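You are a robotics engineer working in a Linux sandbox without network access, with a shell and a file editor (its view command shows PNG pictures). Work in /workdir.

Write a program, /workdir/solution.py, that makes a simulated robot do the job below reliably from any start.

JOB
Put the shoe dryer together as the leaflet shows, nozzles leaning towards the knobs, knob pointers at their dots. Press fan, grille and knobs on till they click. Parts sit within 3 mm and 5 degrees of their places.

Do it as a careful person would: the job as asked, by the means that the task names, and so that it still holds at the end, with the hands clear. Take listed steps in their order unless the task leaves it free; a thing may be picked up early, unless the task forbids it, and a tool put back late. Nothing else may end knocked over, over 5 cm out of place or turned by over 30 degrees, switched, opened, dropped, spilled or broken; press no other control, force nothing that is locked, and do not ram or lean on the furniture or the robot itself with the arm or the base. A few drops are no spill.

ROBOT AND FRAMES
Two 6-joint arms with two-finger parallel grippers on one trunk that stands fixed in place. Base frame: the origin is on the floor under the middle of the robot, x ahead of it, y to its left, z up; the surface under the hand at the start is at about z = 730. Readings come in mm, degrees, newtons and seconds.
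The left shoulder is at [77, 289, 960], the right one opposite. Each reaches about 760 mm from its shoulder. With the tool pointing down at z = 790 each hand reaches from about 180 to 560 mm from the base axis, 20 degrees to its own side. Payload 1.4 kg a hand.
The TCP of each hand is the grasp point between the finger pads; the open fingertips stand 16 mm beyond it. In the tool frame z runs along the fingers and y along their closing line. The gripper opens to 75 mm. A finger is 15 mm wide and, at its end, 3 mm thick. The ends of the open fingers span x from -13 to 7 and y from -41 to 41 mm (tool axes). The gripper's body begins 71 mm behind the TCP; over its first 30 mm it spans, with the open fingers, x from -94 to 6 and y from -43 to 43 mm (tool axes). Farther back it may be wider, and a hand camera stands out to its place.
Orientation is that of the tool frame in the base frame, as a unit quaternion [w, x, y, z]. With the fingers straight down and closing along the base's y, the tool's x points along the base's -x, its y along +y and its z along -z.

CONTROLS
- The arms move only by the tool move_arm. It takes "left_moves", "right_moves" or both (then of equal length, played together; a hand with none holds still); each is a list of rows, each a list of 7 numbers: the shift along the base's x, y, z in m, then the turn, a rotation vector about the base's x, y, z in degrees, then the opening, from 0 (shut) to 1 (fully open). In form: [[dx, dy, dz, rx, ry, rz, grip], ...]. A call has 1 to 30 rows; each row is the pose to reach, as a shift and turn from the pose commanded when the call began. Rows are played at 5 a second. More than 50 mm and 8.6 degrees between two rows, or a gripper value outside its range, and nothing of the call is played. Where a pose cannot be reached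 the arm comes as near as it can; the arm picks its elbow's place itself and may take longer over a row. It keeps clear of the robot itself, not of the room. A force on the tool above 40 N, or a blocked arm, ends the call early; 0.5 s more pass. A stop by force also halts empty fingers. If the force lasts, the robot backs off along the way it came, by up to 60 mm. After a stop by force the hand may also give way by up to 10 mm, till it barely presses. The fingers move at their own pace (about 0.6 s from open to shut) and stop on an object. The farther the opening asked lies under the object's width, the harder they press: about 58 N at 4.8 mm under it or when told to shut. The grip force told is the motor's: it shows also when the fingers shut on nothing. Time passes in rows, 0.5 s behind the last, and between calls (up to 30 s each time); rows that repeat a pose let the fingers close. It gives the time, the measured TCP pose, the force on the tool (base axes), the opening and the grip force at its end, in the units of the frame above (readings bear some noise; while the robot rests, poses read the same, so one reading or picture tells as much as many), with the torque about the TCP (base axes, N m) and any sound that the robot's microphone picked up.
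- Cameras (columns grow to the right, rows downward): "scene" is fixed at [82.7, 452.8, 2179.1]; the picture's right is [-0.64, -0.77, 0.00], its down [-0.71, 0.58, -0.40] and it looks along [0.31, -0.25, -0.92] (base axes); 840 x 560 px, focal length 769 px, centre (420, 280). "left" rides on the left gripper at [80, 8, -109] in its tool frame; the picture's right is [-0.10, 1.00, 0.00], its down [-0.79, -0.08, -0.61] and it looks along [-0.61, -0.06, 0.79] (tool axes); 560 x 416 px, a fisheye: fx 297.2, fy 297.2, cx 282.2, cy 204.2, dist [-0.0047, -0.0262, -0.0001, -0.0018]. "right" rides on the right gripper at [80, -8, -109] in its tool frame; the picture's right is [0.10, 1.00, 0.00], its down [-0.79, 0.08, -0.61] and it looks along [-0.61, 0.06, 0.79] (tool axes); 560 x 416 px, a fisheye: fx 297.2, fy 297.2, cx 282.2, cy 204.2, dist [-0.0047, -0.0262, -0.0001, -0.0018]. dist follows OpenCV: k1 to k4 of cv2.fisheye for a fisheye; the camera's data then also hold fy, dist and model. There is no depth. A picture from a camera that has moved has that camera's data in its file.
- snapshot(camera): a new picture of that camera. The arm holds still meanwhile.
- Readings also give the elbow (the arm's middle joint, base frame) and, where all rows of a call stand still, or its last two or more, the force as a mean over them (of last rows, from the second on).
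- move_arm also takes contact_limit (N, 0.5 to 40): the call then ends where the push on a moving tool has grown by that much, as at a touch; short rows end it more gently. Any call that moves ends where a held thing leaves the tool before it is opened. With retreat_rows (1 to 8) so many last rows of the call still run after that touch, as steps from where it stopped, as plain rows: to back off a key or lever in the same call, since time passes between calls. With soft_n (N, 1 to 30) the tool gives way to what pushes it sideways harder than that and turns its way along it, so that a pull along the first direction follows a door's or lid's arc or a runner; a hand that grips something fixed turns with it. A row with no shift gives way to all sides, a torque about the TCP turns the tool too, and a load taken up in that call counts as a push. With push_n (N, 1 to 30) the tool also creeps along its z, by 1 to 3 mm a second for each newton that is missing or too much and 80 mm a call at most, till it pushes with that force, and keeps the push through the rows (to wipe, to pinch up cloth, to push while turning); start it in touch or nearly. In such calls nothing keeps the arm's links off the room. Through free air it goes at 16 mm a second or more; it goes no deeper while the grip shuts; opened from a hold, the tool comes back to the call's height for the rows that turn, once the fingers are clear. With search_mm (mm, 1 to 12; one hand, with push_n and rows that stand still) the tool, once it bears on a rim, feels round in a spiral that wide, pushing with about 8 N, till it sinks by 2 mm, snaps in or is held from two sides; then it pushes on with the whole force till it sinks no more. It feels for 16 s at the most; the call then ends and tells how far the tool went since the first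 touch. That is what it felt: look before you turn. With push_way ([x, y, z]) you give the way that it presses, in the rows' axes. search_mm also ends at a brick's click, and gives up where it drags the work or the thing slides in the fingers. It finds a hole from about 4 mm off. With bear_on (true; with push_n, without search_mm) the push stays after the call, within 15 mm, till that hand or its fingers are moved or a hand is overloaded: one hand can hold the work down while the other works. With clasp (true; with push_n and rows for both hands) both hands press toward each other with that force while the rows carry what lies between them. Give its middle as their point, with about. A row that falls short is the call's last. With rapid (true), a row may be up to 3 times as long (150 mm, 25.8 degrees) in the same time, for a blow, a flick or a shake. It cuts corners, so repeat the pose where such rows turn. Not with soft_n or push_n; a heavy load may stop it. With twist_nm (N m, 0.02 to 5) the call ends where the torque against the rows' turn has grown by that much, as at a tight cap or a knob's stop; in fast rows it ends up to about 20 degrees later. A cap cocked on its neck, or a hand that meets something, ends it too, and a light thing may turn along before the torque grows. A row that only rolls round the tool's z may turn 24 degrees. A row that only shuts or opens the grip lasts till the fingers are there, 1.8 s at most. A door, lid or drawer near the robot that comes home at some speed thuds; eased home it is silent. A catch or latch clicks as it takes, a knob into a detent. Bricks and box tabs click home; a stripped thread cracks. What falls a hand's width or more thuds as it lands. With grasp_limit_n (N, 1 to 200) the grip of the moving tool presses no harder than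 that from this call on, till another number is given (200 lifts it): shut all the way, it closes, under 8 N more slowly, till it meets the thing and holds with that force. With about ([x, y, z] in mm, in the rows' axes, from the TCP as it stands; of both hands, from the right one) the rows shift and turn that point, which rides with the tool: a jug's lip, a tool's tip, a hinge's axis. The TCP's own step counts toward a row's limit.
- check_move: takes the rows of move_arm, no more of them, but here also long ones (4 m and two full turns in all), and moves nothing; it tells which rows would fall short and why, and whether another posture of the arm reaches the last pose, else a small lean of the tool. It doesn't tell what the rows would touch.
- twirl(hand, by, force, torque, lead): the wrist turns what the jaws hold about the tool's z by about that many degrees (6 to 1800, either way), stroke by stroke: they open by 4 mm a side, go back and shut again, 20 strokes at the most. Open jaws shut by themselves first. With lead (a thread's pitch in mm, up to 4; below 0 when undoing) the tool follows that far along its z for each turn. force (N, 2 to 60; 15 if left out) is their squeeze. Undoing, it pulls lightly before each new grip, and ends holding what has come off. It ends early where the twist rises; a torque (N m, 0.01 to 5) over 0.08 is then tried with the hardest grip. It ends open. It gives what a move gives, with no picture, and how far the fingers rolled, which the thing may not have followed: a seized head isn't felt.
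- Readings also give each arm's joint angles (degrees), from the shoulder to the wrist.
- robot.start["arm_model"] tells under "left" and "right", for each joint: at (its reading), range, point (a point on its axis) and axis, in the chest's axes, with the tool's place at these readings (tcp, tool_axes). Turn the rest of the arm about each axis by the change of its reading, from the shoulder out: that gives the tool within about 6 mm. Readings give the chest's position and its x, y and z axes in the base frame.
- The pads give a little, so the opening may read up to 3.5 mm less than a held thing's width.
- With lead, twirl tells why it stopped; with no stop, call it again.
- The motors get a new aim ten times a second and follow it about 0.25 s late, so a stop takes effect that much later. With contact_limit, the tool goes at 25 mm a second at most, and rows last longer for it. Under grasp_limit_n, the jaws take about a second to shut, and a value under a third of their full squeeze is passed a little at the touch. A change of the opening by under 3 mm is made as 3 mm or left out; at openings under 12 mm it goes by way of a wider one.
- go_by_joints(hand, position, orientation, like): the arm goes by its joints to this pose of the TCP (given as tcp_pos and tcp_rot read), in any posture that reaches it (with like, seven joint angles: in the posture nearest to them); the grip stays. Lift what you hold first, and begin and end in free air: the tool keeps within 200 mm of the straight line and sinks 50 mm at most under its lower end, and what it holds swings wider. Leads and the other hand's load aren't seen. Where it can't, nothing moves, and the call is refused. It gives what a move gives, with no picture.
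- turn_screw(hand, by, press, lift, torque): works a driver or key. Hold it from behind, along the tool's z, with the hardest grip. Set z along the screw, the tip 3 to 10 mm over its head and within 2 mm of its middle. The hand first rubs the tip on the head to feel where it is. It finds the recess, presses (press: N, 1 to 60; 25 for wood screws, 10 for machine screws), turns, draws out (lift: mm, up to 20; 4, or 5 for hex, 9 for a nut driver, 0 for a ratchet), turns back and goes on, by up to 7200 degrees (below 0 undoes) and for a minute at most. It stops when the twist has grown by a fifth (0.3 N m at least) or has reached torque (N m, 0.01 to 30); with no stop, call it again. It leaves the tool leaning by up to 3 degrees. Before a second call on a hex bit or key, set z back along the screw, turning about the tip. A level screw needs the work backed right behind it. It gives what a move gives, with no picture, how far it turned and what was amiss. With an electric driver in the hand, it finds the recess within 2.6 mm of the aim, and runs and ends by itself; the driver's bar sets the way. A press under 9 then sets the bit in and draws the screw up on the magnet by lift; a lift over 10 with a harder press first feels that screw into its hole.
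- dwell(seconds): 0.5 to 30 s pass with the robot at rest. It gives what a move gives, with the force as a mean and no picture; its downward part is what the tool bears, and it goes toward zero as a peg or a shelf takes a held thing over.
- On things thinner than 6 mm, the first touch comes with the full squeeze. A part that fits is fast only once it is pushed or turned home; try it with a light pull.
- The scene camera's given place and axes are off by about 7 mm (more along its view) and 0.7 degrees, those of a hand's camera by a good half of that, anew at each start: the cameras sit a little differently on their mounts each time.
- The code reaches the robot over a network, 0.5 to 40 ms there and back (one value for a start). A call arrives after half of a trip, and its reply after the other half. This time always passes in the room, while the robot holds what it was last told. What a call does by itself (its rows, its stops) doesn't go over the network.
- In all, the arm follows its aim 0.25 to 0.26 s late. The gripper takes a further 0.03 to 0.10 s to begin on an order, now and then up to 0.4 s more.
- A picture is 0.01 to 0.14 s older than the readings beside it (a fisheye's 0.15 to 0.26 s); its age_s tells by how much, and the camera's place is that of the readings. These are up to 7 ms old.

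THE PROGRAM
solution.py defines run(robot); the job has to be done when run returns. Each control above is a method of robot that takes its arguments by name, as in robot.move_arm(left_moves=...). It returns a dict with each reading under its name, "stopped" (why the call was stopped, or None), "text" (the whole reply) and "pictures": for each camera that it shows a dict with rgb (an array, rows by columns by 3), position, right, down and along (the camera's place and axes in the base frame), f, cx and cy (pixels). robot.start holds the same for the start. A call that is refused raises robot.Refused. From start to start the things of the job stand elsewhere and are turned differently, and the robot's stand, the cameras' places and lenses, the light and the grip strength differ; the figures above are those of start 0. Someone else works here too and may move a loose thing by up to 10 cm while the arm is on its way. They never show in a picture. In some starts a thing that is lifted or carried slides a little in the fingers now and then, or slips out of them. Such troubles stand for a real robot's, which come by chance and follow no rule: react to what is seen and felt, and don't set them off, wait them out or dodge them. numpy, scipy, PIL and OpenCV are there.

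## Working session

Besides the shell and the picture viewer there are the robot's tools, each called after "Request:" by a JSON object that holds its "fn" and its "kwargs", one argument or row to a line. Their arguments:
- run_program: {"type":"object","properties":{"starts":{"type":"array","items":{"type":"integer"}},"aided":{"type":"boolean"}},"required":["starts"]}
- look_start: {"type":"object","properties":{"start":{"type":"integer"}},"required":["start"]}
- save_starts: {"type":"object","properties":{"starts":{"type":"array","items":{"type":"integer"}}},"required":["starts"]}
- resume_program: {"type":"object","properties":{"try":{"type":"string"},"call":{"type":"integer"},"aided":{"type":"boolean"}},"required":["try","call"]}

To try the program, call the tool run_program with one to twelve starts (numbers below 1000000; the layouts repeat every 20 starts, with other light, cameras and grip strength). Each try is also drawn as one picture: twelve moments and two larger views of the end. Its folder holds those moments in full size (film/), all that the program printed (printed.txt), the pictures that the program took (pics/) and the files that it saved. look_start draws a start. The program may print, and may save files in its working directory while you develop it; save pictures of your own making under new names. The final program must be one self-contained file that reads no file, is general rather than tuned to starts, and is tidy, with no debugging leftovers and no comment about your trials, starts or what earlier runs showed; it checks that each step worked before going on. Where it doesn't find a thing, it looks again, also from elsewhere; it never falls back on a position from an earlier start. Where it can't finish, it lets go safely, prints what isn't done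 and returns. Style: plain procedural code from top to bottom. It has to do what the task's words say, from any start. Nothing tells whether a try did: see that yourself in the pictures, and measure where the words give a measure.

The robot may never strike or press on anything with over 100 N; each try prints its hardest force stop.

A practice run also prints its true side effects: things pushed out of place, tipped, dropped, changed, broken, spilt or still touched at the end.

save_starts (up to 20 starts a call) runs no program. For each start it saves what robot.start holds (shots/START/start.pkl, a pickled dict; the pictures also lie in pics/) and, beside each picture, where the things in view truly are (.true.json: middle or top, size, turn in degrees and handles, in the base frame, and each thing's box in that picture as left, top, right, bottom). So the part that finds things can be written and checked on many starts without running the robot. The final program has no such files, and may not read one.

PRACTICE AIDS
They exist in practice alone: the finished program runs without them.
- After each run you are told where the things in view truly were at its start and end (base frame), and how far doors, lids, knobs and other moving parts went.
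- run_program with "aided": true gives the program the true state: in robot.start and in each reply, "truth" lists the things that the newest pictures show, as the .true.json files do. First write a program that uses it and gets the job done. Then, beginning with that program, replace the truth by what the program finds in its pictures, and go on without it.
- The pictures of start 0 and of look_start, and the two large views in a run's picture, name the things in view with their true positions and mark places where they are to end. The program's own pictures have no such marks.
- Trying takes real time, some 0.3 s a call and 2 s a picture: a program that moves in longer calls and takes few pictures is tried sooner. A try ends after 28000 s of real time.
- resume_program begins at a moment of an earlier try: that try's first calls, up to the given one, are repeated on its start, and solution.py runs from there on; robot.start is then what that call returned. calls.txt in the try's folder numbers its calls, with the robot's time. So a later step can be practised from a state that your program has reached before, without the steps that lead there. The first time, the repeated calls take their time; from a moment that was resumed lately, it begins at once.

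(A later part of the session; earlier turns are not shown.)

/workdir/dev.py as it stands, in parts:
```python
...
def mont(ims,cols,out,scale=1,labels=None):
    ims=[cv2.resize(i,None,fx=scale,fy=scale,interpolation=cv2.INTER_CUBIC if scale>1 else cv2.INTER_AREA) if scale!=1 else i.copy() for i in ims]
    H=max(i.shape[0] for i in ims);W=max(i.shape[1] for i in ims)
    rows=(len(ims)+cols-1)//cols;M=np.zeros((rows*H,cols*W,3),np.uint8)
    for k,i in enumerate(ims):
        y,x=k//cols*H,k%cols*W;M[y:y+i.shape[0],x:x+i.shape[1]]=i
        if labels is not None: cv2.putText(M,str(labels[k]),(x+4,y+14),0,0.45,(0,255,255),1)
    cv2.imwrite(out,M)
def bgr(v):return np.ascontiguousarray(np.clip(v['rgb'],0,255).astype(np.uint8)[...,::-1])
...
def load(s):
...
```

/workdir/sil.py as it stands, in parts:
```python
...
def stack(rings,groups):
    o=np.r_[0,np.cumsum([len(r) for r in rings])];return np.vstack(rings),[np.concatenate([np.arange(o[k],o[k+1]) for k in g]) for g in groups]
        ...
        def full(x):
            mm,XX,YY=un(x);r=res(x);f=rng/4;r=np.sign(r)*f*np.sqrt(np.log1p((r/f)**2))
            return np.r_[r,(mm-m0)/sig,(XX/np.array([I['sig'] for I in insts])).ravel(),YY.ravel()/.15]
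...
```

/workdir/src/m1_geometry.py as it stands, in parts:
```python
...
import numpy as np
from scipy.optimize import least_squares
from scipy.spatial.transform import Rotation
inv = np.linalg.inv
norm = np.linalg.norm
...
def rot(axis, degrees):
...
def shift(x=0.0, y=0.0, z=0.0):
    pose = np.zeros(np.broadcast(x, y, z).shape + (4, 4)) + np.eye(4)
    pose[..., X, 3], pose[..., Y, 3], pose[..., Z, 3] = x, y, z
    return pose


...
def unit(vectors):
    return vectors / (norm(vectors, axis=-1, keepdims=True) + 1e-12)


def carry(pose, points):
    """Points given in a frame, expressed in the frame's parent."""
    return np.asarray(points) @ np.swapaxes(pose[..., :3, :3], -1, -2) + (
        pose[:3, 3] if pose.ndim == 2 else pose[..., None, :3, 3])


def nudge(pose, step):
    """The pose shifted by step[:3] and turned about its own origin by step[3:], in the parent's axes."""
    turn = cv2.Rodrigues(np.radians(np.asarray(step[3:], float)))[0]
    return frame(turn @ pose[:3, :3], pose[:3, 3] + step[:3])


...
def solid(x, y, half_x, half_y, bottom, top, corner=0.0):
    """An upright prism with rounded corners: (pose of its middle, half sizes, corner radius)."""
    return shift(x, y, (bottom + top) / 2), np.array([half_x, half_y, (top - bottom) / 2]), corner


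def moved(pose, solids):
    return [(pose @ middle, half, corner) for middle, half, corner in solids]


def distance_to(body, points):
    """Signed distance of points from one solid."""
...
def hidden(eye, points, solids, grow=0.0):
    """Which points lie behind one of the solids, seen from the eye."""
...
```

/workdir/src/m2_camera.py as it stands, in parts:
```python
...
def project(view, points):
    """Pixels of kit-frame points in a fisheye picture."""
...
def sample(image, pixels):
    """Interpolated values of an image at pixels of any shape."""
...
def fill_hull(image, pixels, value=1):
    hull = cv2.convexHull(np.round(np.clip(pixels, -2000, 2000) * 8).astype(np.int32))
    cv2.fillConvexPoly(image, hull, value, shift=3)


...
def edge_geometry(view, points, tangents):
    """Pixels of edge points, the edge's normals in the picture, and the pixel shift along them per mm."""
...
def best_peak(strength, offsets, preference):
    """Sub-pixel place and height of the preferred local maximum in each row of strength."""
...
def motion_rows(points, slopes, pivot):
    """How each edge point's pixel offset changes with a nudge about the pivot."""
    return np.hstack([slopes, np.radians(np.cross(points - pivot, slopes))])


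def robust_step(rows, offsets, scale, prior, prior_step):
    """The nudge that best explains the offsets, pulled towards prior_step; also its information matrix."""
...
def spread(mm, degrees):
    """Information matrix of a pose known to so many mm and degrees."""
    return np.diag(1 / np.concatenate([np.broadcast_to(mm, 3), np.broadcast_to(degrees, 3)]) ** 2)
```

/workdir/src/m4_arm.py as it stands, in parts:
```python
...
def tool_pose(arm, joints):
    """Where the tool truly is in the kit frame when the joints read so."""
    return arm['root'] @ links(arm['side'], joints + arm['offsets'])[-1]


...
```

View /workdir/tmp/a.png

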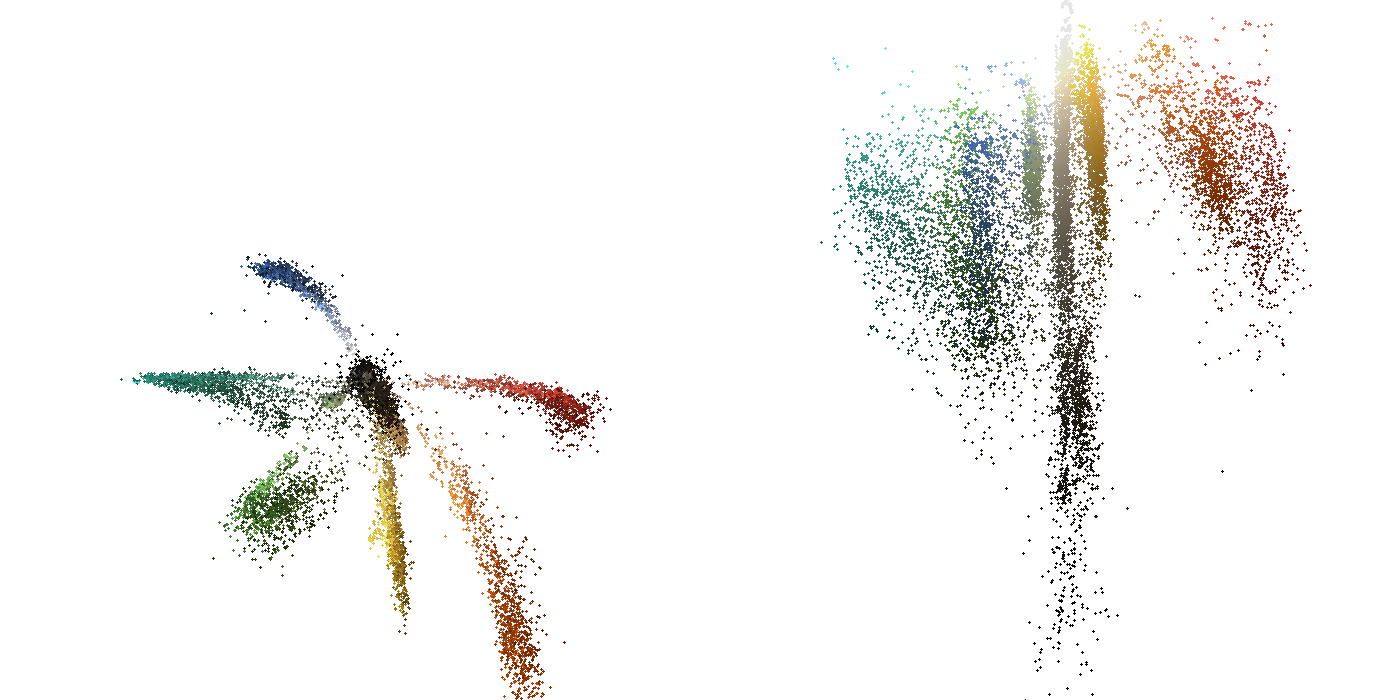

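```bash
cd /workdir; cat > t8.py <<'EOF'
from dev import *
d=load(0);V=d['views']
P=np.array([[x,y,z] for x,z in((170,-70),(280,130)) for y in(100,300,500)],float)
sc=[(sample(v['open'],project(v,P))>.99).sum() for v in V];o=np.argsort(sc)[::-1][:4];print(o,np.array(sc)[o])
o=list(o[:3])+[k for k,v in enumerate(V) if v['pose'][0,3]>50 and v['pose'][1,3]<0][:1];print(o)
mont([bgr(V[k]) for k in o],2,'tmp/a.png',1.3,o)
EOF
python3 t8.py
```

```text
[ 3 13 19 16] [6 4 3 3]
[np.int64(3), np.int64(13), np.int64(19), 1]
```

View /workdir/tmp/a.png

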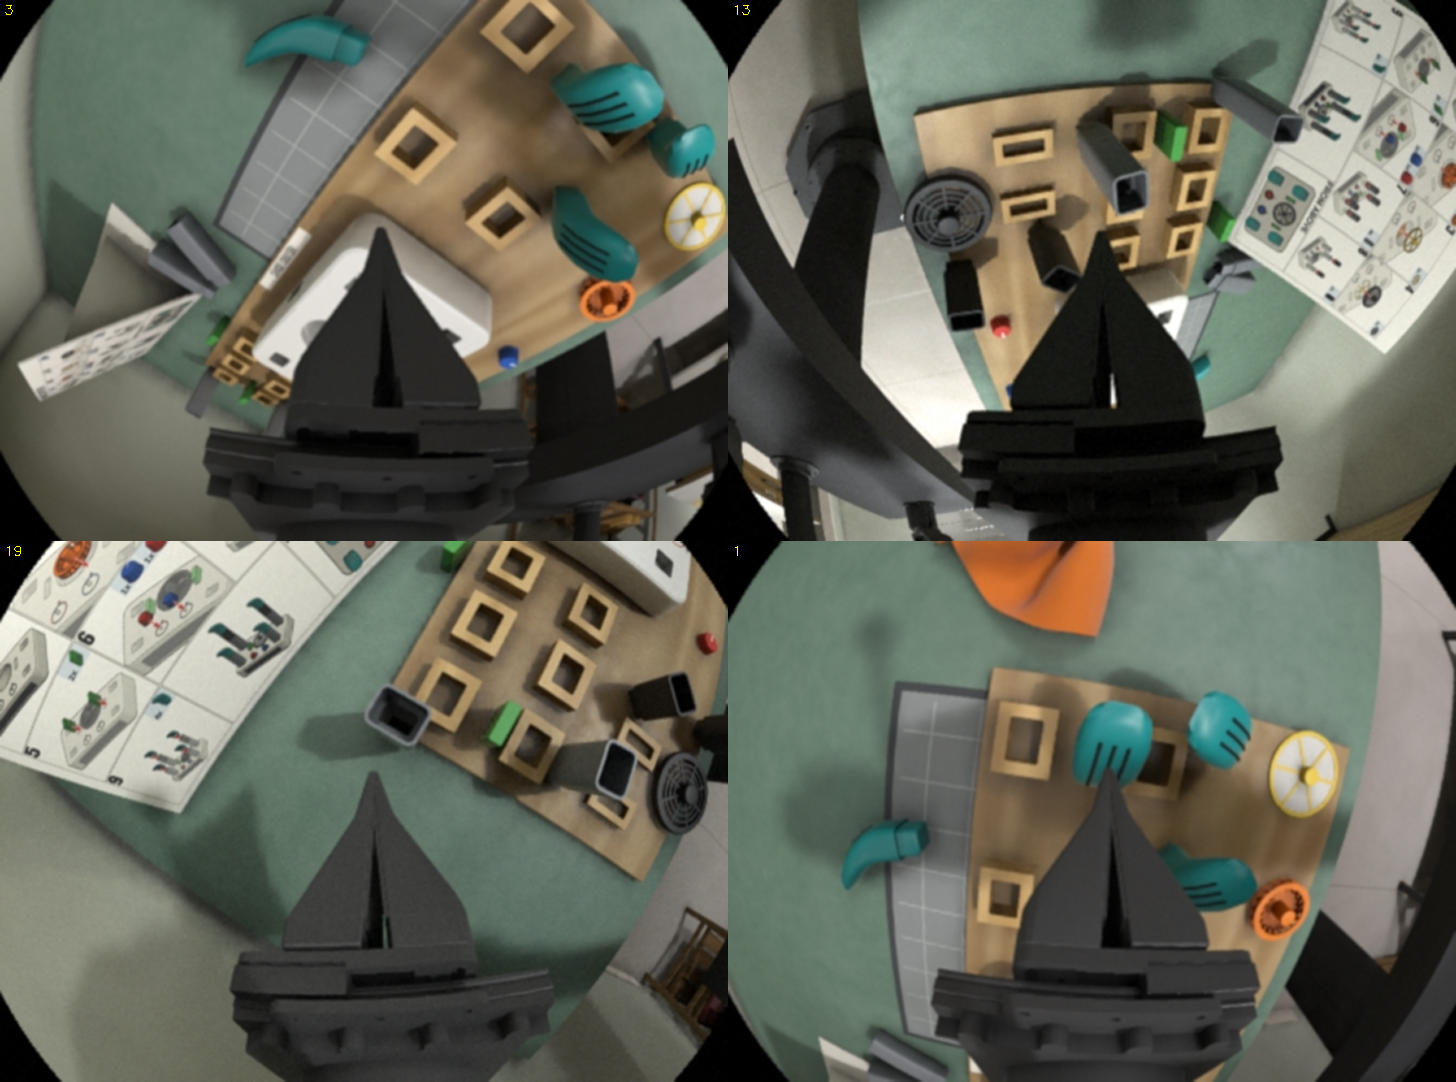

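```bash
cd /workdir; cat > t8.py <<'EOF'
from dev import *
d=load(0);V=d['views']
def tri(obs,z=None):
    r=least_squares(lambda p:np.concatenate([project(V[k],p)-(np.array(u)+.5)/1.3+.5 for k,u in obs]+([[p[2]-z]] if z else [])),[250,250,0.]);print(r.x,r.fun)
tri([(3,(19,363)),(13,(657,351))]);tri([(3,(200,294)),(13,(500,244))]);tri([(19,(180,270))],-70);tri([(3,(111,205))],-70);tri([(3,(111,205)),(1,(92,498))])
tri([(1,(168,141))],-69);tri([(3,(216,226))],-69);tri([(3,(270,263))],-69);tri([(1,(259,148))],-69)
EOF
python3 t8.py
```

```text
[325.68 124.63 194.13] [-0.36  0.27 -0.39 -0.34]
[179.39 150.12 -53.44] [ 2.52 -0.22  2.56  0.04]
[262.42 565.4  -70.  ] [0. 0. 0.]
[370.81 126.82 -70.  ] [0. 0. 0.]
[364.01 113.12 -61.54] [ 0.07 -0.17 -0.05  0.22]
[ 208.35 -371.36  -69.  ] [-0. -0.  0.]
[203.58  26.59 -69.  ] [ 0. -0.  0.]
[123.64  27.85 -69.  ] [0. 0. 0.]
[ 127.86 -373.02  -69.  ] [ 0. -0.  0.]
```

```bash
cd /workdir/src
cat > m5_shapes.py <<'EOF'
# ---------------------------------------------------------------- the parts' shapes

GROUND_HUE, WHITE, UNSURE, GREY, TEAL, GREEN, YELLOW, ORANGE, RED, BLUE = range(10)
SPIGOT = 18
SPIGOT_SECTIONS = [(9.3, 13.2, 2, 0), (10.8, 14.7, 3, 3.2), (10.8, 14.7, 3, SPIGOT)]
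# Sections of the nozzle: x and z of the middle, lean, half sizes, corner radius.
NOZZLE_SECTIONS = [(0, 18, 0, 13.7, 17.5, 4.4), (0, 32, 8, 13.7, 17.5, 5.5), (-1.9, 45.4, 19, 13, 18.1, 6),
                   (-8.3, 58.3, 31, 10.3, 20.1, 6.5), (-19.8, 70.3, 42, 7.5, 20.9, 6),
                   (-33, 79.7, 49, 4.6, 18, 4), (-42, 84.3, 55, 1.2, 9, 1)]


def ring(half_x, half_y, corner, z, count=16):
    angles = (np.arange(count) + 0.5) * 2 * np.pi / count
    out = np.stack([np.cos(angles), np.sin(angles)], 1)
    flat = np.sign(out) * [half_x - corner, half_y - corner] + out * corner / np.cos(np.pi / count)
    return np.column_stack([flat, np.full(count, z)])


def along_edges(starts, ends, *normals):
    """Rows of (point, tangent, normals...) every few mm along the edges."""
    rows = []
    for start, end, *sides in zip(starts, ends, *normals):
        count = int(norm(end - start) / 3.5) + 1
        rows += [np.concatenate([start + (end - start) * (k + 0.5) / count, unit(end - start), *sides])
                 for k in range(count)]
    return np.array(rows)


def convex_edges(rings):
    """Rows of (point, tangent, the two faces' normals) on the outward edges of a skin over the rings."""
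    rings = np.array(rings)
    rings = np.concatenate([0 * rings[:1] + rings[0].mean(0), rings, 0 * rings[:1] + rings[-1].mean(0)])
    ahead = np.roll(rings, -1, 1)
    faces = unit(np.cross(ahead[1:] - rings[:-1], rings[1:] - ahead[:-1]))
    edges = [(rings[1:-2], rings[2:-1], np.roll(faces, 1, 1)[1:-1], faces[1:-1]),
             (ahead[1:-1], rings[1:-1], faces[:-1], faces[1:])]
    rows = np.vstack([along_edges(*(column.reshape(-1, 3) for column in edge)) for edge in edges])
    return rows[np.sum(np.cross(rows[:, 6:9], rows[:, 9:]) * rows[:, 3:6], 1) > 0.01]


def new_shape(hue, rings, solids, marks=None):
    """Edges, solids and sample points of a part. marks: a ring on its top that is darker inside."""
    edges = convex_edges(rings)
    outward = unit(edges[:, 6:9] + edges[:, 9:])
    picks = [0]
    while len(picks) < 56:
        picks.append(int(norm(edges[:, None, :3] - edges[picks, :3], axis=2).min(1).argmax()))
    points = edges[picks, :3]
    return {'hue': hue, 'edges': edges, 'solids': solids, 'middle': points.mean(0),
            'marks': np.zeros((0, 6)) if marks is None else along_edges(marks, np.roll(marks, -1, 0)),
            'inside': points - 2.5 * outward[picks], 'outside': points + 9 * outward[picks],
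            'spheres': np.column_stack([points - 2 * outward[picks], np.full(len(picks), 2.0)])}


def duct_shape(length):
    sections = SPIGOT_SECTIONS + [(13.9, 17.9, 4.4, SPIGOT), (13.9, 17.9, 4.4, length)]
    solids = [solid(0, 0, 10.8, 14.7, 0, SPIGOT, 3), solid(0, 0, 13.9, 17.9, SPIGOT, length, 4.4)]
    return new_shape(GREY, [ring(*section) for section in sections], solids, ring(11.15, 15.15, 3, length))


def nozzle_shape():
    rings = [ring(*section) for section in SPIGOT_SECTIONS]
    rings += [carry(shift(x, 0, z) @ rot(Y, -lean), ring(*size, 0)) for x, z, lean, *size in NOZZLE_SECTIONS]
    solids = [solid(0, 0, 10.8, 14.7, 0, SPIGOT, 3)]
    for low, high in zip(np.array(NOZZLE_SECTIONS), np.array(NOZZLE_SECTIONS)[1:]):
        (dx, dz), (x, z, _, half_x, half_y, corner) = (high - low)[:2], (low + high) / 2
        piece = solid(0, 0, half_x, half_y, -np.hypot(dx, dz) / 2, np.hypot(dx, dz) / 2, corner)
        solids += moved(shift(x, 0, z) @ rot(Y, np.degrees(np.arctan2(dx, dz))), [piece])
    return new_shape(TEAL, rings, solids)


def round_shape(hue, outline):
    """A turned part from its outline of (radius, z), two entries for each step."""
    steps = zip(outline[::2], outline[1::2])
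    solids = [solid(0, 0, (r0 + r1) / 2, (r0 + r1) / 2, z0, z1, (r0 + r1) / 2) for (r0, z0), (r1, z1) in steps]
    return new_shape(hue, [ring(r, r, r, z, 32) for r, z in outline], solids)


KNOB_OUTLINE = [(13.3, 0), (11.15, 17.6)]
SHAPES = {
    'fan wheel': round_shape(ORANGE, [(30.3, 0), (30.3, 14), (7.75, 14), (7.75, 25)]),
    'dust filter': round_shape(YELLOW, [(38.1, 0), (38.1, 3.2), (7.6, 3.2), (7.6, 13.7)]),
    'grille': round_shape(GREY, [(38.2, 0), (38.2, 5.8), (42.9, 5.8), (42.9, 12.5), (10, 12.5), (10, 27)]),
    'cartridge': new_shape(GREEN, [ring(18, 6, 2.4, z) for z in (0, 44)], [solid(0, 0, 18, 6, 0, 44, 2.4)]),
    'heat knob': round_shape(RED, KNOB_OUTLINE),
    'timer knob': round_shape(BLUE, KNOB_OUTLINE),
    'long duct': duct_shape(103),
    'short duct': duct_shape(78),
    'nozzle': nozzle_shape(),
}
COUNTS = {'cartridge': 2, 'long duct': 4, 'short duct': 2, 'nozzle': 4}


EOF
cat > m7_seeing.py <<'EOF'
# ---------------------------------------------------------------- finding the parts

WOOD_TINT = np.array([1.19, 1, 0.74])
HUE_SECTORS = {TEAL: (160, 207, 0.36), GREEN: (213, 257, 0.45), YELLOW: (262, 288, 0.55), ORANGE: (290, 325, 0.7),
               RED: (330, 380, 0.35), BLUE: (95, 155, 0.22)}
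MAT = solid(166, -172, 44, 203, TABLE, TABLE + 1)
LEAFLET_WIDTH, LEAFLET_HEIGHT, LEAFLET_LEAN = 420, 297, 27.5
CELL = 4.0
GRID_START, GRID_SIZE = np.array([-290, -560, TABLE + 1]), (160, 290, 34)


def corners_of(body):
    signs = np.array([[x, y, z] for x in (-1, 0, 1) for y in (-1, -0.5, 0, 0.5, 1) for z in (-1, 1)])
    return carry(body[0], signs * body[1])


def covered_by(view, solids):
    """Which pixels show one of the solids."""
    image = np.zeros(view['open'].shape, np.uint8)
    for body in solids:
        fill_hull(image, project(view, corners_of(body)))
    return image > 0


def board_colours(view):
    points = np.array([[x, y, BOARD] for x in range(-190, 121, 15) for y in range(-380, 381, 15)])
    pixels = project(view, points[~hidden(view['pose'][:3, 3], points, FIXTURES, 3)])
    return sample(view['rgb'], pixels)[sample(view['open'], pixels) > 0.99]


def label_hues(view, tint, papers):
    """Give each pixel its hue class. On the base, the mat and the papers only dark grey counts as grey."""
    rgb = cv2.GaussianBlur(view['rgb'], (0, 0), 0.7) * (WOOD_TINT / tint).astype(np.float32) + 6
    redness, blueness = np.log(rgb[..., 0] / rgb[..., 1]), np.log(rgb[..., 2] / rgb[..., 1])
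    strength, angle = np.hypot(redness, blueness), (np.degrees(np.arctan2(blueness, redness)) - 60) % 360 + 60
    neutral = (redness > -0.085) & (0.5 * redness - 0.85 * blueness < 0.17) & (strength < 0.25)
    ground = ~neutral & (strength < 0.45) & (view['open'] > 0)
    light = rgb[..., 1] / np.median(rgb[..., 1][ground] if ground.sum() > 500 else rgb[..., 1])
    hues = np.full(light.shape, GROUND_HUE, np.uint8)
    hues[covered_by(view, FIXTURES[1:])] = UNSURE
    hues[neutral | ((light < 0.3) & (strength < 0.33) & (redness > -0.1))] = GREY
    hues[neutral & (light > 1.5)] = WHITE
    for surface, share in [([BASE], 0.35), ([MAT], 0.65), (papers, 0.5)]:
        area = covered_by(view, surface) & (hues == GREY)
        lit = covered_by(view, surface) & neutral & (view['open'] > 0)
        if lit.any():
            hues[area & (light > share * np.percentile(light[lit], 70))] = UNSURE
    for hue, (first, last, least) in HUE_SECTORS.items():
        hues[(angle > first) & (angle < last) & (strength > least)] = hue
    rims = cv2.morphologyEx((hues == YELLOW).astype(np.uint8), cv2.MORPH_CLOSE, np.ones((5, 5), np.uint8))
    for outline in cv2.findContours(rims, cv2.RETR_EXTERNAL, cv2.CHAIN_APPROX_SIMPLE)[0]:
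        cv2.fillConvexPoly(rims, cv2.convexHull(outline), 1)
    hues[(rims > 0) & (hues <= GREY)] = YELLOW
    view['hues'], view['pale'] = hues, (neutral & (light > 0.9)).astype(np.float32)


def hues_at(view, points, screens):
    """The hue class that the view shows for each point, -1 where it doesn't show the point."""
    height, width = view['open'].shape
    column, row = np.clip(np.rint(project(view, points)), 0, [width - 1, height - 1]).astype(int).T
    hues = np.where(view['open'][row, column] > 0, view['hues'][row, column].astype(np.int8), -1)
    shown = np.flatnonzero(hues >= 0)
    hues[shown[hidden(view['pose'][:3, 3], points[shown], screens)]] = -1
    return hues


def count_votes(views, points, screens):
    """How many views show each hue class at each point."""
    votes = np.zeros((BLUE + 2, len(points)), np.uint8)
    for view in views:
        votes[hues_at(view, points, screens), np.arange(len(points))] += 1
    return votes[:-1]


def support(votes, hue):
    """From -1 to 1: how well the votes agree that there is a thing of this hue."""
    votes = votes.astype(np.float32)
    against = votes[GROUND_HUE] + votes[WHITE] + 0.15 * (votes[UNSURE:].sum(0) - votes[hue])
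    return (votes[hue] - against) / (votes[hue] + against + 1)


def climb(score, poses, spreads, random, tries=120):
    """The best pose found by shaking the best of the given ones by ever smaller (6-number) spreads."""
    for wobble in spreads:
        best = poses[np.argsort(-score(poses))[:6]]
        poses = best[random.integers(len(best), size=tries)]
        steps = random.normal(0, 1, (tries, 6)) * wobble
        poses[:, :3, :3] = Rotation.from_rotvec(steps[:, 3:], degrees=True).as_matrix() @ poses[:, :3, :3]
        poses[:, :3, 3] += steps[:, :3]
        poses = np.concatenate([best, poses])
    scores = score(poses)
    return poses[scores.argmax()], scores.max()


def find_leaflet(views, random):
    """Solids of the leaflet's card and its strut; none if no view shows it."""
    lean, half = rot(Y, LEAFLET_LEAN), LEAFLET_WIDTH / 2
    border = [(y, z, 0, out) for y in np.linspace(-half + 20, half - 20, 9) for z, out in ((0, -1), (LEAFLET_HEIGHT, 1))]
    border += [(side * half, z, side, 0) for side in (-1, 1) for z in np.linspace(15, LEAFLET_HEIGHT - 15, 8)]
    border = np.array(border)
    points = [carry(lean, np.column_stack([0 * border[:, 0], border[:, :2] + way * border[:, 2:]]))
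              for way in (-5, -40, 5, 25)]
    points, signs = np.vstack(points), np.repeat([1, 1, -1, -1], len(border))

    def score(poses):
        total = np.zeros(len(poses))
        for view in views:
            pixels = project(view, carry(poses, points))
            total += ((sample(view['pale'], pixels) - 0.5) * sample(view['open'], pixels)) @ signs
        return total

    x, y, yaw = np.mgrid[130:341:30, -450:481:30, -24:25:8].reshape(3, -1)
    pose, merit = climb(score, shift(x, y, TABLE) @ rot(Z, yaw), np.outer([12, 8, 5, 3, 2, 1], [1, 1, 0, 0, 0, 0.3]), random)
    card = moved(pose @ lean, [solid(2, 0, 3, half + 1, 0, LEAFLET_HEIGHT)])
    strut = moved(pose @ shift(x=181) @ rot(Y, -20), [solid(0, 0, 4, half - 5, 0, 215)])
    return card + strut if merit > 40 else []


def edge_evidence(view, shape, pose, reach, screens):
    """Find the shape's outline in a view: its points, their pixel offsets and slopes, and which were found."""
    eye = carry(inv(pose), view['pose'][:3, 3])
    edges, marks = shape['edges'], shape['marks']
    facing = [np.sum((eye - edges[:, :3]) * edges[:, k:k + 3], 1) for k in (6, 9)]
    outline = facing[0] * facing[1] < 0
    edges = edges[outline, :6] * np.where(facing[1][outline, None] > 0, [1, 1, 1, -1, -1, -1], 1)
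    edges = edges[~hidden(eye, edges[:, :3], shape['solids'], -0.7)]
    marks = marks[unit(eye - marks[:, :3])[:, Z] > 0.35]
    is_mark = np.repeat([False, True], [len(edges), len(marks)])
    points = carry(pose, np.vstack([edges, marks])[:, :3])
    pixels, normals, slopes = edge_geometry(view, points, np.vstack([edges, -marks])[:, 3:] @ pose[:3, :3].T)
    shown = (sample(view['open'], pixels) > 0.99) & ~hidden(view['pose'][:3, 3], points, screens, 0.5)
    points, pixels, normals, slopes, is_mark = (a[shown] for a in (points, pixels, normals, slopes, is_mark))
    offsets = np.arange(-reach - 2.25, reach + 2.3, 0.5)
    line = pixels[:, None] + offsets[:, None] * normals[:, None]
    colours = sample(view['rgb'], line)
    own = sample((view['hues'] == shape['hue']).astype(np.float32), line)
    step, middle = colours[:, 5:-2] - colours[:, 2:-5], (offsets[7:] + offsets[:-7]) / 2
    level = colours[:, 5:-2].mean(2) + colours[:, 2:-5].mean(2) + 40
    contrast = np.where(is_mark[:, None], np.maximum(step.sum(2), 0) / 2, norm(step, axis=2))
    border = np.where(is_mark[:, None], 0.7 * own[:, :-7], own[:, :-7] * (1.25 - own[:, 7:]) + 0.05)
    found, merit = best_peak(contrast, middle, border * np.exp(-0.5 * (middle / reach) ** 2) / level)
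    return points, found, slopes, merit > 0.035


def fit_shape(views, shape, pose, reaches, screens, prior=None):
    """Move the pose till the shape's outline lies on the pictures' edges; also gives information and fit."""
    pivot = shift(*shape['middle'])
    start = pose = pose @ pivot
    prior = spread(10, 15) if prior is None else prior
    for reach in reaches:
        evidence = [edge_evidence(view, shape, pose @ inv(pivot), reach, screens) for view in views]
        points, offsets, slopes, found = (np.concatenate(column) for column in zip(*evidence))
        rows = motion_rows(points[found], slopes[found], pose[:3, 3])
        step, information = robust_step(rows, offsets[found], 0.25 + reach / 5, prior, gap(pose, start))
        pose = nudge(pose, step)
    fit = np.sum(np.exp(-0.5 * ((offsets[found] - rows @ step) / 0.6) ** 2)) / (len(points) + 20)
    return pose @ inv(pivot), information, fit


EOF
cd ..; cat >> dev.py <<'EOF'
HC=np.array([[90,120,140],[255,255,255],[190,170,190],[30,30,30],[200,200,0],[0,200,0],[0,255,255],[0,130,255],[0,0,230],[255,60,0]],np.uint8)
def hueim(v):return HC[v['hues']]*(v['open'][...,None]>0)
def prep(d):
    for v in d['views']:v['arm']=0 if any(np.allclose(v['joints'],q[0]) for q in d['arms'][0]['sightings']) else 1 if any(np.allclose(v['joints'],q[0]) for q in d['arms'][1]['sightings']) else int(np.argmin([norm(gap(tool_pose(a,v['joints'])@a['mount'],v['pose'])) for a in d['arms']]))
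    for k,a in enumerate(d['arms']):
        c=np.median(np.vstack([board_colours(v) for v in d['views'] if v['arm']==k]),0);a['tint']=c/c[1]
    for v in d['views']:label_hues(v,d['arms'][v['arm']]['tint'],[])
    d['leaflet']=find_leaflet(d['views'],np.random.default_rng(0))
    for v in d['views']:label_hues(v,d['arms'][v['arm']]['tint'],d['leaflet'])
    return d
EOF
cat > t9.py <<'EOF'
from dev import *
ims=[]
for s in (0,12,8,16):
    t=time.time();d=prep(load(s));print(time.time()-t,d['leaflet'][0][0][:3,3])
    V=d['views'];P=corners_of(d['leaflet'][0])*[1,1,0]+[-90,0,-60]
    for k in np.argsort([-(sample(v['open'],project(v,P))>.99).sum() for v in V])[:2]:
        v=V[k];a=bgr(v);b=hueim(v)
        for body in d['leaflet']:
            for u in project(v,corners_of(body)):cv2.circle(a,(int(u[0]),int(u[1])),2,(255,0,255),-1)
        ims+=[a[:350],b[:350]]
mont(ims,4,'tmp/a.png',.7)
EOF
python3 t9.py
```

```text
0.8439297676086426 [285.7  340.05  60.8 ]
0.8264400959014893 [312.93 189.04  60.8 ]
0.8384246826171875 [300.07 270.86  60.8 ]
0.8285882472991943 [304.11 276.6   60.8 ]
```

View /workdir/tmp/a.png

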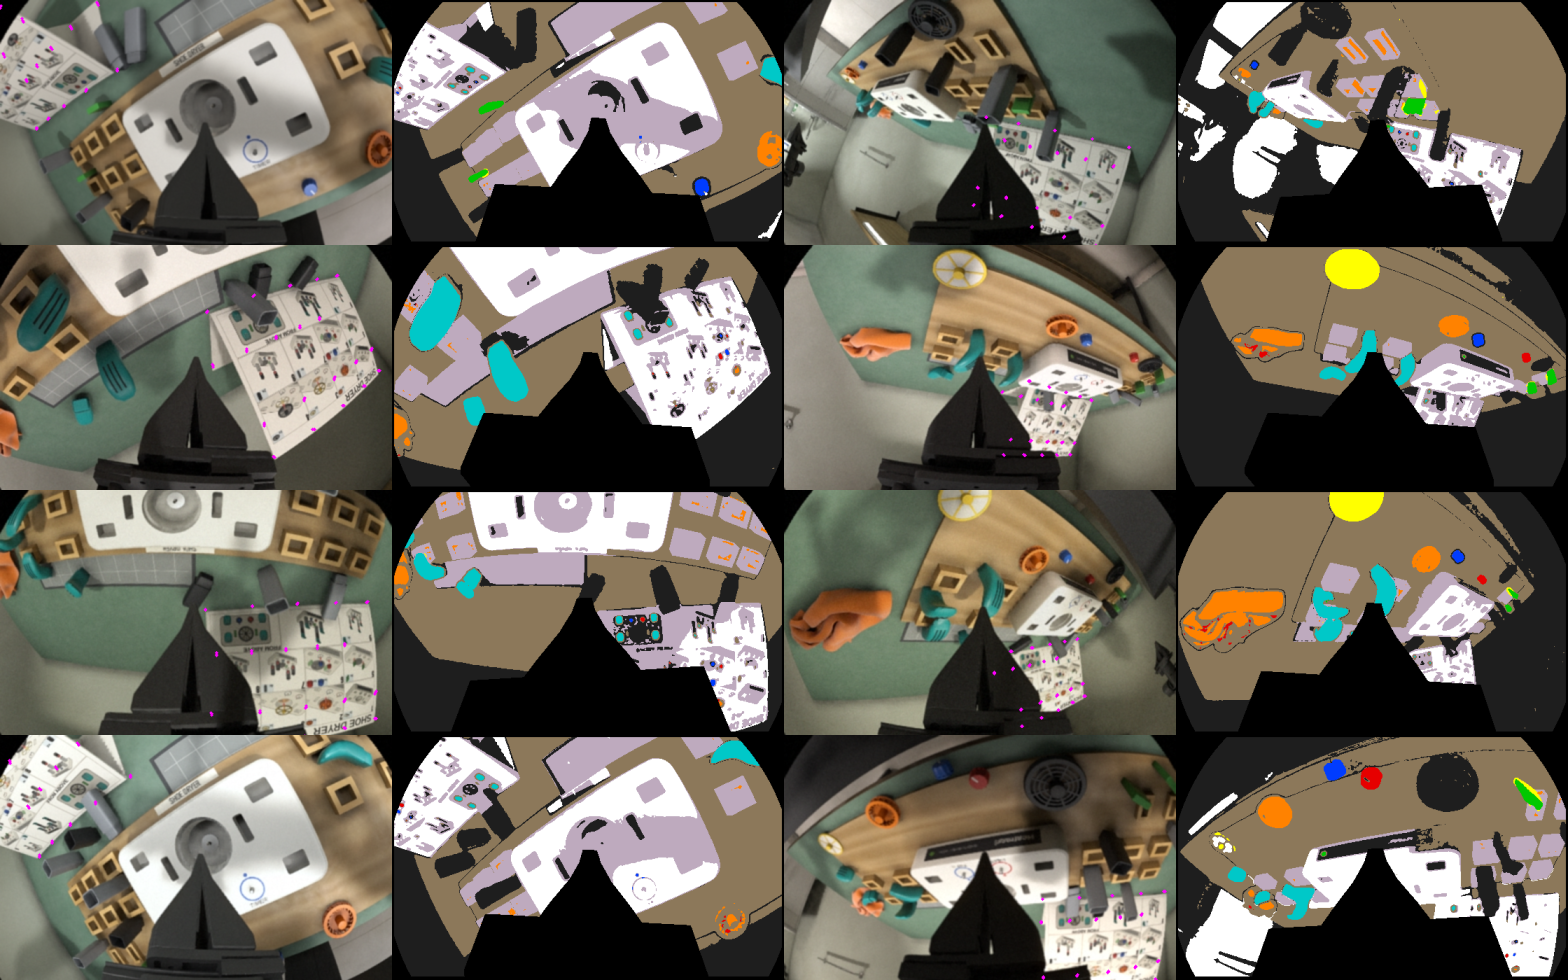

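```bash
cd /workdir/src
python3 - <<'EOF'
s=open('m7_seeing.py').read()
s=s.replace("ORANGE: (290, 325, 0.7)","ORANGE: (290, 329, 0.58)")
s=s.replace("GRID_START, GRID_SIZE = np.array([-290, -560, TABLE + 1]), (160, 290, 34)","WHOLE_TABLE = np.array([[-310, -590, TABLE + 1], [350, 610, 66]])")
s+='''def look_alikes(kind):
    """Moves that take a part into poses that look much the same."""
    middle = shift(*SHAPES[kind]['middle'])
    flips = [np.eye(4), rot(Y, 180)]
    if kind.endswith('duct'):
        flips += [rot(Z, 90), rot(Z, 90) @ rot(Y, 180)]
    elif kind == 'cartridge':
        flips = [np.eye(4), rot(Y, 90)]
    elif kind == 'nozzle':
        flips = [np.eye(4), rot(Y, -28) @ rot(X, 180) @ rot(Y, 28)]
    return [middle @ flip @ inv(middle) for flip in flips]


def showing(views, point):
    """The views that have the point in sight, nearest first."""
    near = sorted(views, key=lambda view: norm(view['pose'][:3, 3] - point))
    spots = point + 20 * np.vstack([np.eye(3), -np.eye(3)])
    return [view for view in near if np.sum(hues_at(view, spots, [BASE]) >= 0) > 2]


def solids_near(solids, point, radius):
    return [body for body in solids if distance_to(body, point) < radius]


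def judge(views, kind, pose, screens, reaches=(5, 4, 3, 2, 1.5), prior=None):
    """Refine a guessed pose; gives a finding with its quality from the outline and the hues in and round it."""
    shape = SHAPES[kind]
    screens = solids_near(screens, pose[:3, 3], 260)
    pose, information, fit = fit_shape(views, shape, pose, reaches, screens, prior)
    points = carry(pose, np.vstack([shape['inside'], shape['outside']]))
    inside, outside = support(count_votes(views, points, screens), shape['hue']).reshape(2, -1)
    sunk = -min(distance_to(body, points[:len(inside)]).min() for body in GROUND + [BASE])
    quality = fit + 0.5 * inside.mean() - 0.5 * np.maximum(outside, 0).mean() - 0.04 * max(sunk, 0)
    return {'kind': kind, 'pose': pose, 'information': information, 'fit': fit, 'quality': quality}


def best_reading(views, kind, pose, screens):
    findings = [judge(views, kind, pose @ flip, screens) for flip in look_alikes(kind)]
    best = max(findings, key=lambda finding: finding['quality'])
    return judge(views, kind, best['pose'], screens, (3, 2, 1.5))


def search_field(field, corner, kind, seed, random):
    """The pose near the seed at which a part of this kind best fills a grid of support values."""
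    shape = SHAPES[kind]
    points = np.vstack([shape['inside'], shape['outside'][::2]]) - shape['middle']
    weights = np.repeat([1, -0.7], [len(shape['inside']), len(points) - len(shape['inside'])]) / len(shape['inside'])

    def score(poses):
        cells = np.clip(((carry(poses, points) - corner) / CELL + 0.5).astype(int), 0, np.array(field.shape) - 1)
        return field[cells[..., X], cells[..., Y], cells[..., Z]] @ weights

    guesses = []
    for _ in range(3):
        poses = shift(*(seed + random.normal(0, 6, (1500, 3))).T)
        poses[:, :3, :3] = Rotation.random(len(poses), random_state=random).as_matrix()
        poses[:100, :3, :3] = rot(Z, random.uniform(0, 360, 100))[:, :3, :3]
        guesses.append(climb(score, poses, np.outer([8, 6, 5, 4, 3, 2, 1.5, 1], [1, 1, 1, 2, 2, 2]), random, 200))
    pose, merit = max(guesses, key=lambda guess: guess[1])
    return pose @ shift(*-shape['middle']), merit


def find_parts(views, wanted, region, known, random):
    """Findings, best first, of the wanted kinds {kind: count} in a box region, beside the known solids."""
    corner = region[0]
    grid = np.stack(np.meshgrid(*(np.arange(low, high, CELL) for low, high in region.T), indexing='ij'), -1)
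    floor = support(count_votes(views, grid[:, :, 0].reshape(-1, 3) * [1, 1, 0] + [0, 0, TABLE], [BASE]), GROUND_HUE)
    table = np.zeros(grid.shape[:2], np.uint8)
    fill_hull(table, np.argwhere(cv2.erode((floor > 0.4).reshape(table.shape).astype(np.uint8), None))[:, ::-1])
    free = np.repeat(cv2.dilate(table, None, iterations=5)[..., None] > 0, grid.shape[2], 2)

    def clear_out(solids, margin):
        for body in solids:
            extent = (carry(body[0], body[1] * np.array(list(np.ndindex(2, 2, 2))) * 2 - body[1]) - corner) / CELL
            block = tuple(slice(max(int(a) - 2, 0), max(int(b) + 4, 0)) for a, b in zip(extent.min(0), extent.max(0)))
            free[block] &= distance_to(body, grid[block]) > margin

    clear_out([GROUND[1], BASE] + known, 0)
    votes = count_votes(views, grid[free], [BASE] + known[:2])
    counted, findings, screens = free.copy(), [], FIXTURES + known
    for hue in dict.fromkeys(SHAPES[kind]['hue'] for kind in wanted):
        kinds = [kind for kind in wanted if SHAPES[kind]['hue'] == hue]
        field = np.full(free.shape, -1, np.float32)
        field[counted] = support(votes, hue)
        seeds = gaussian_filter(np.maximum(field, 0), 1.6, mode='constant')
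        for _ in range(2 * sum(wanted[kind] for kind in kinds) + 6):
            seed = grid[np.unravel_index(np.argmax(seeds * free), seeds.shape)]
            if np.max(seeds * free) < 0.2:
                break
            near = showing(views, seed)[:9]
            guesses = [(kind, *search_field(np.where(free, field, -0.5), corner, kind, seed, random)) for kind in kinds]
            least = max(merit for _, _, merit in guesses) - 0.3
            readings = [best_reading(near, kind, pose, screens) for kind, pose, merit in guesses if merit > least]
            best = max(readings, key=lambda finding: finding['quality'])
            if best['quality'] > SURE_ENOUGH:
                findings.append(best)
                screens = screens + moved(best['pose'], SHAPES[best['kind']]['solids'])
                clear_out(moved(best['pose'], SHAPES[best['kind']]['solids']), 2)
                for body in moved(best['pose'], SHAPES[best['kind']]['solids']):
                    near = np.nonzero(seeds > 0.15)
                    seeds[near] *= distance_to(body, grid[near]) > 12
            near = np.nonzero(seeds > 0.15)
            seeds[near] *= norm(grid[near] - seed, axis=1) > 30
    return sorted(findings, key=lambda finding: -finding['quality'])


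'''
s=s.replace("CELL = 4.0","CELL = 4.0\nSURE_ENOUGH = 0.55")
open('m7_seeing.py','w').write(s)
s=open('m1_geometry.py').read()
s=s.replace("from scipy.optimize","from scipy.ndimage import gaussian_filter\nfrom scipy.optimize")
open('m1_geometry.py','w').write(s)
EOF
cd ..; cat >> dev.py <<'EOF'
TN={'fan grille':'grille','charcoal cartridge':'cartridge','dryer nozzle':'nozzle'}
def bbox_centre(kind,pose):
    P=SHAPES[kind]['edges'][:,:3];return carry(pose,(P.min(0)+P.max(0))/2)
def tilt_of(pose):return np.degrees(np.arccos(np.clip(pose[2,2],-1,1)))
def tile(v,kind,pose,size=130,screens=[]):
    sh=SHAPES[kind];P=edge_evidence(v,sh,pose,2,screens);uv=project(v,P[0]);al=project(v,carry(pose,sh['inside']))
    c=(al.max(0)+al.min(0))/2;w=int(min((al.max(0)-al.min(0)).max(),300)*.65)+5
    t=cv2.resize(cv2.getRectSubPix(bgr(v),(2*w,2*w),(float(np.clip(c[0],0,559)),float(np.clip(c[1],0,415)))),(size,size),interpolation=cv2.INTER_CUBIC)
    for u,ok in zip((uv-np.clip(c,0,[559,415]))*size/(2*w)+size/2-.5,P[3]):cv2.circle(t,(int(round(u[0])),int(round(u[1]))),0,(255,0,255) if ok else (0,255,255),-1)
    return t
EOF
cat > t10.py <<'EOF'
from dev import *
for s in map(int,sys.argv[1:]):
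    t=time.time();d=prep(load(s));V=d['views']
    F=find_parts(V,{k:COUNTS.get(k,1) for k in SHAPES},WHOLE_TABLE,d['leaflet'],np.random.default_rng(0))
    pickle.dump((F,d['leaflet']),open(f'tmp/found{s}.pkl','wb'))
    print('start',s,'time',round(time.time()-t),'n',len(F));T=list(d['truth']);ims=[];lab=[];errs=[];qs=[]
    for f in F:
        c=bbox_centre(f['kind'],f['pose']);m=[t for t in T if TN.get(t['name'],t['name'])==f['kind'] and norm(t['c']-c)<15]
        txt=f"  {f['kind']:11} q {f['quality']:.2f} fit {f['fit']:.2f} c {c.round()} tilt {tilt_of(f['pose']):.0f}"
        if m:
            T=[t for t in T if t is not m[0]];e=c-m[0]['c'];dt=tilt_of(f['pose'])-m[0]['tilt'];errs.append(e);qs.append(f['quality'])
            if f['kind']=='cartridge':dt=min(abs(dt),abs(180-tilt_of(f['pose'])-m[0]['tilt']))
            if norm(e)>2.5 or abs(dt)>3 or f['quality']<.8:print(txt,'err',e.round(1),m[0]['tilt'])
        elif f['kind']!='grille' or f['quality']<.8:print(txt,'NO TRUTH')
        for v in showing(V,c)[:2]:ims.append(tile(v,f['kind'],f['pose']));lab.append(f"{f['quality']:.2f}")
    for t in T:print('  MISSED',t['name'],t['c'],t['tilt'])
    print('  mean',np.mean(errs,0),'sd',np.std(errs,0),'q',np.percentile(qs,[0,50]))
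mont(ims,10,'tmp/a.png',1,lab)
EOF
python3 t10.py 0 12
```

```text
Traceback (most recent call last):
  File "/workdir/t10.py", line 4, in <module>
    F=find_parts(V,{k:COUNTS.get(k,1) for k in SHAPES},WHOLE_TABLE,d['leaflet'],np.random.default_rng(0))
  File "/workdir/src/m7_seeing.py", line 229, in find_parts
    fill_hull(table, np.argwhere(cv2.erode((floor > 0.4).reshape(table.shape).astype(np.uint8), None))[:, ::-1])
    ~~~~~~~~~^^^^^^^^^^^^^^^^^^^^^^^^^^^^^^^^^^^^^^^^^^^^^^^^^^^^^^^^^^^^^^^^^^^^^^^^^^^^^^^^^^^^^^^^^^^^^^^^^^^
  File "/workdir/src/m2_camera.py", line 31, in fill_hull
    cv2.fillConvexPoly(image, hull, value, shift=3)
    ~~~~~~~~~~~~~~~~~~^^^^^^^^^^^^^^^^^^^^^^^^^^^^^
cv2.error: OpenCV(4.12.0) /io/opencv/modules/imgproc/src/drawing.cpp:2404: error: (-215:Assertion failed) points.checkVector(2, CV_32S) >= 0 in function 'fillConvexPoly'
```

View /workdir/tmp/a.png

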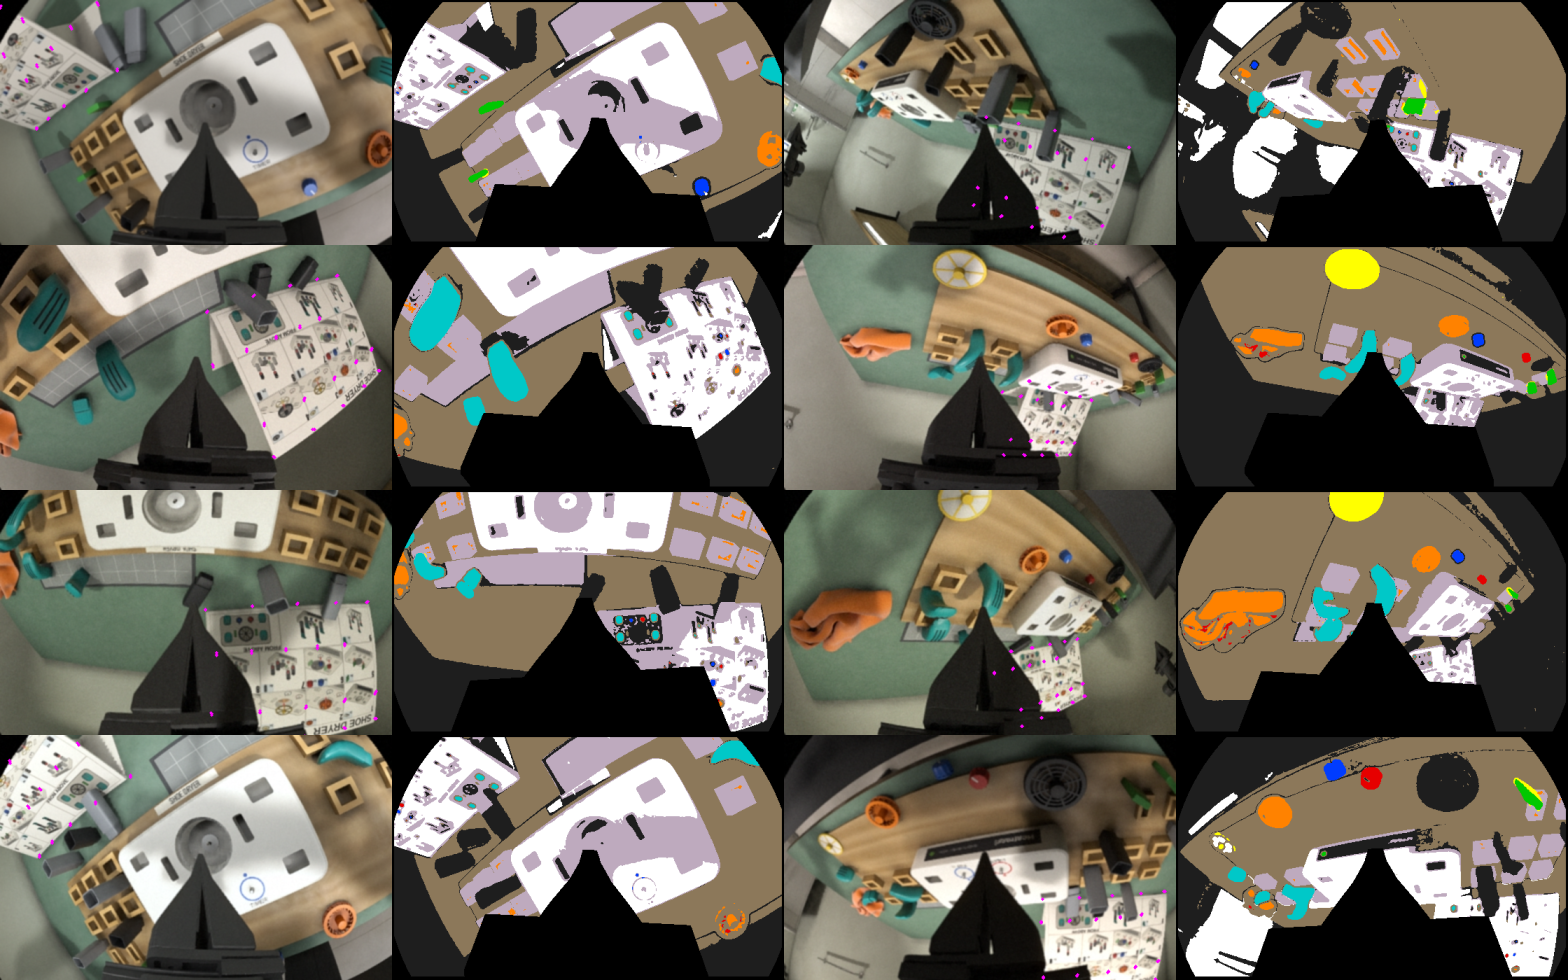

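```bash
cd /workdir; python3 - <<'EOF'
s=open('src/m7_seeing.py').read()
a=s.index("    floor = support(count_votes");b=s.index("    free = np.repeat")
s=s[:a]+'''    floor = count_votes(views, grid[:, :, 0].reshape(-1, 3), [BASE]).reshape(-1, *grid.shape[:2])
    table = cv2.erode((floor[GROUND_HUE] > floor[GREY] + floor[WHITE]).astype(np.uint8), None)
    fill_hull(table, np.argwhere(table | (distance_to(GROUND[1], grid[:, :, 0]) < 0))[:, ::-1].copy())
'''+s[b:]
open('src/m7_seeing.py','w').write(s)
EOF
python3 t10.py 0 12
```

```text
start 0 time 21 n 0
  MISSED long duct [ 99. 388.  -8.] 0
  MISSED dryer nozzle [ 202. -227.  -51.] 87
  MISSED long duct [216. 117. -51.] 88
  MISSED dryer nozzle [  34. -347.  -16.] 0
  MISSED long duct [204.  66. -56.] 90
  MISSED dryer nozzle [ -48. -270.  -16.] 0
  MISSED long duct [-44. 343.  -8.] 0
  MISSED dryer nozzle [ -33. -371.  -16.] 0
  MISSED short duct [-92. 240. -20.] 0
  MISSED charcoal cartridge [ 29. 346. -37.] 0
  MISSED short duct [-188.  213.  -20.] 0
  MISSED charcoal cartridge [134. 209. -48.] 0
  MISSED dust filter [-146. -355.  -52.] 0
  MISSED heat knob [-159.  102.  -50.] 0
  MISSED timer knob [-167.  -81.  -50.] 0
  MISSED fan wheel [-161. -227.  -47.] 0
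numpy/_core/fromnumeric.py:3860: RuntimeWarning: Mean of empty slice.
  return _methods._mean(a, axis=axis, dtype=dtype,
numpy/_core/_methods.py:144: RuntimeWarning: invalid value encountered in scalar divide
  ret = ret.dtype.type(ret / rcount)
numpy/_core/_methods.py:222: RuntimeWarning: Degrees of freedom <= 0 for slice
  ret = _var(a, axis=axis, dtype=dtype, out=out, ddof=ddof,
numpy/_core/_methods.py:180: RuntimeWarning: invalid value encountered in divide
  arrmean = um.true_divide(arrmean, div, out=arrmean,
numpy/_core/_methods.py:214: RuntimeWarning: invalid value encountered in scalar divide
  ret = ret.dtype.type(ret / rcount)
Traceback (most recent call last):
  File "/workdir/t10.py", line 17, in <module>
    print('  mean',np.mean(errs,0),'sd',np.std(errs,0),'q',np.percentile(qs,[0,50]))
                                                           ~~~~~~~~~~~~~^^^^^^^^^^^
IndexError: index -1 is out of bounds for axis 0 with size 0
```

```bash
cd /workdir; cat > t11.py <<'EOF'
from dev import *
d=prep(load(0));V=d['views']
for kind,pose in(('long duct',shift(-44,343,-59)@rot(Z,188)),('heat knob',shift(-159,102,-59))):
    sh=SHAPES[kind];print(len(sh['edges']),sh['middle'],(norm(sh['outside']-sh['middle'],axis=1)-norm(sh['inside']-sh['middle'],axis=1)).mean())
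    for v in showing(V,pose[:3,3])[:3]:
        P,off,sl,ok=edge_evidence(v,sh,pose,3,[]);out=np.sum(sl*(P-carry(pose,sh['middle'])),1)>0;print(len(P),ok.mean(),out.mean(),out[-30:].mean())
EOF
python3 t11.py
```

```text
670 [-0.75 -0.2  50.08] 8.501632202685542
156 0.5128205128205128 0.1346153846153846 0.43333333333333335
152 0.32894736842105265 0.17763157894736842 0.7333333333333333
129 0.2248062015503876 0.023255813953488372 0.1
256 [-0.04 -0.59  8.51] 11.08862723661259
44 0.09090909090909091 0.0 0.0
44 0.1590909090909091 0.0 0.0
34 0.0 0.0 0.0
```

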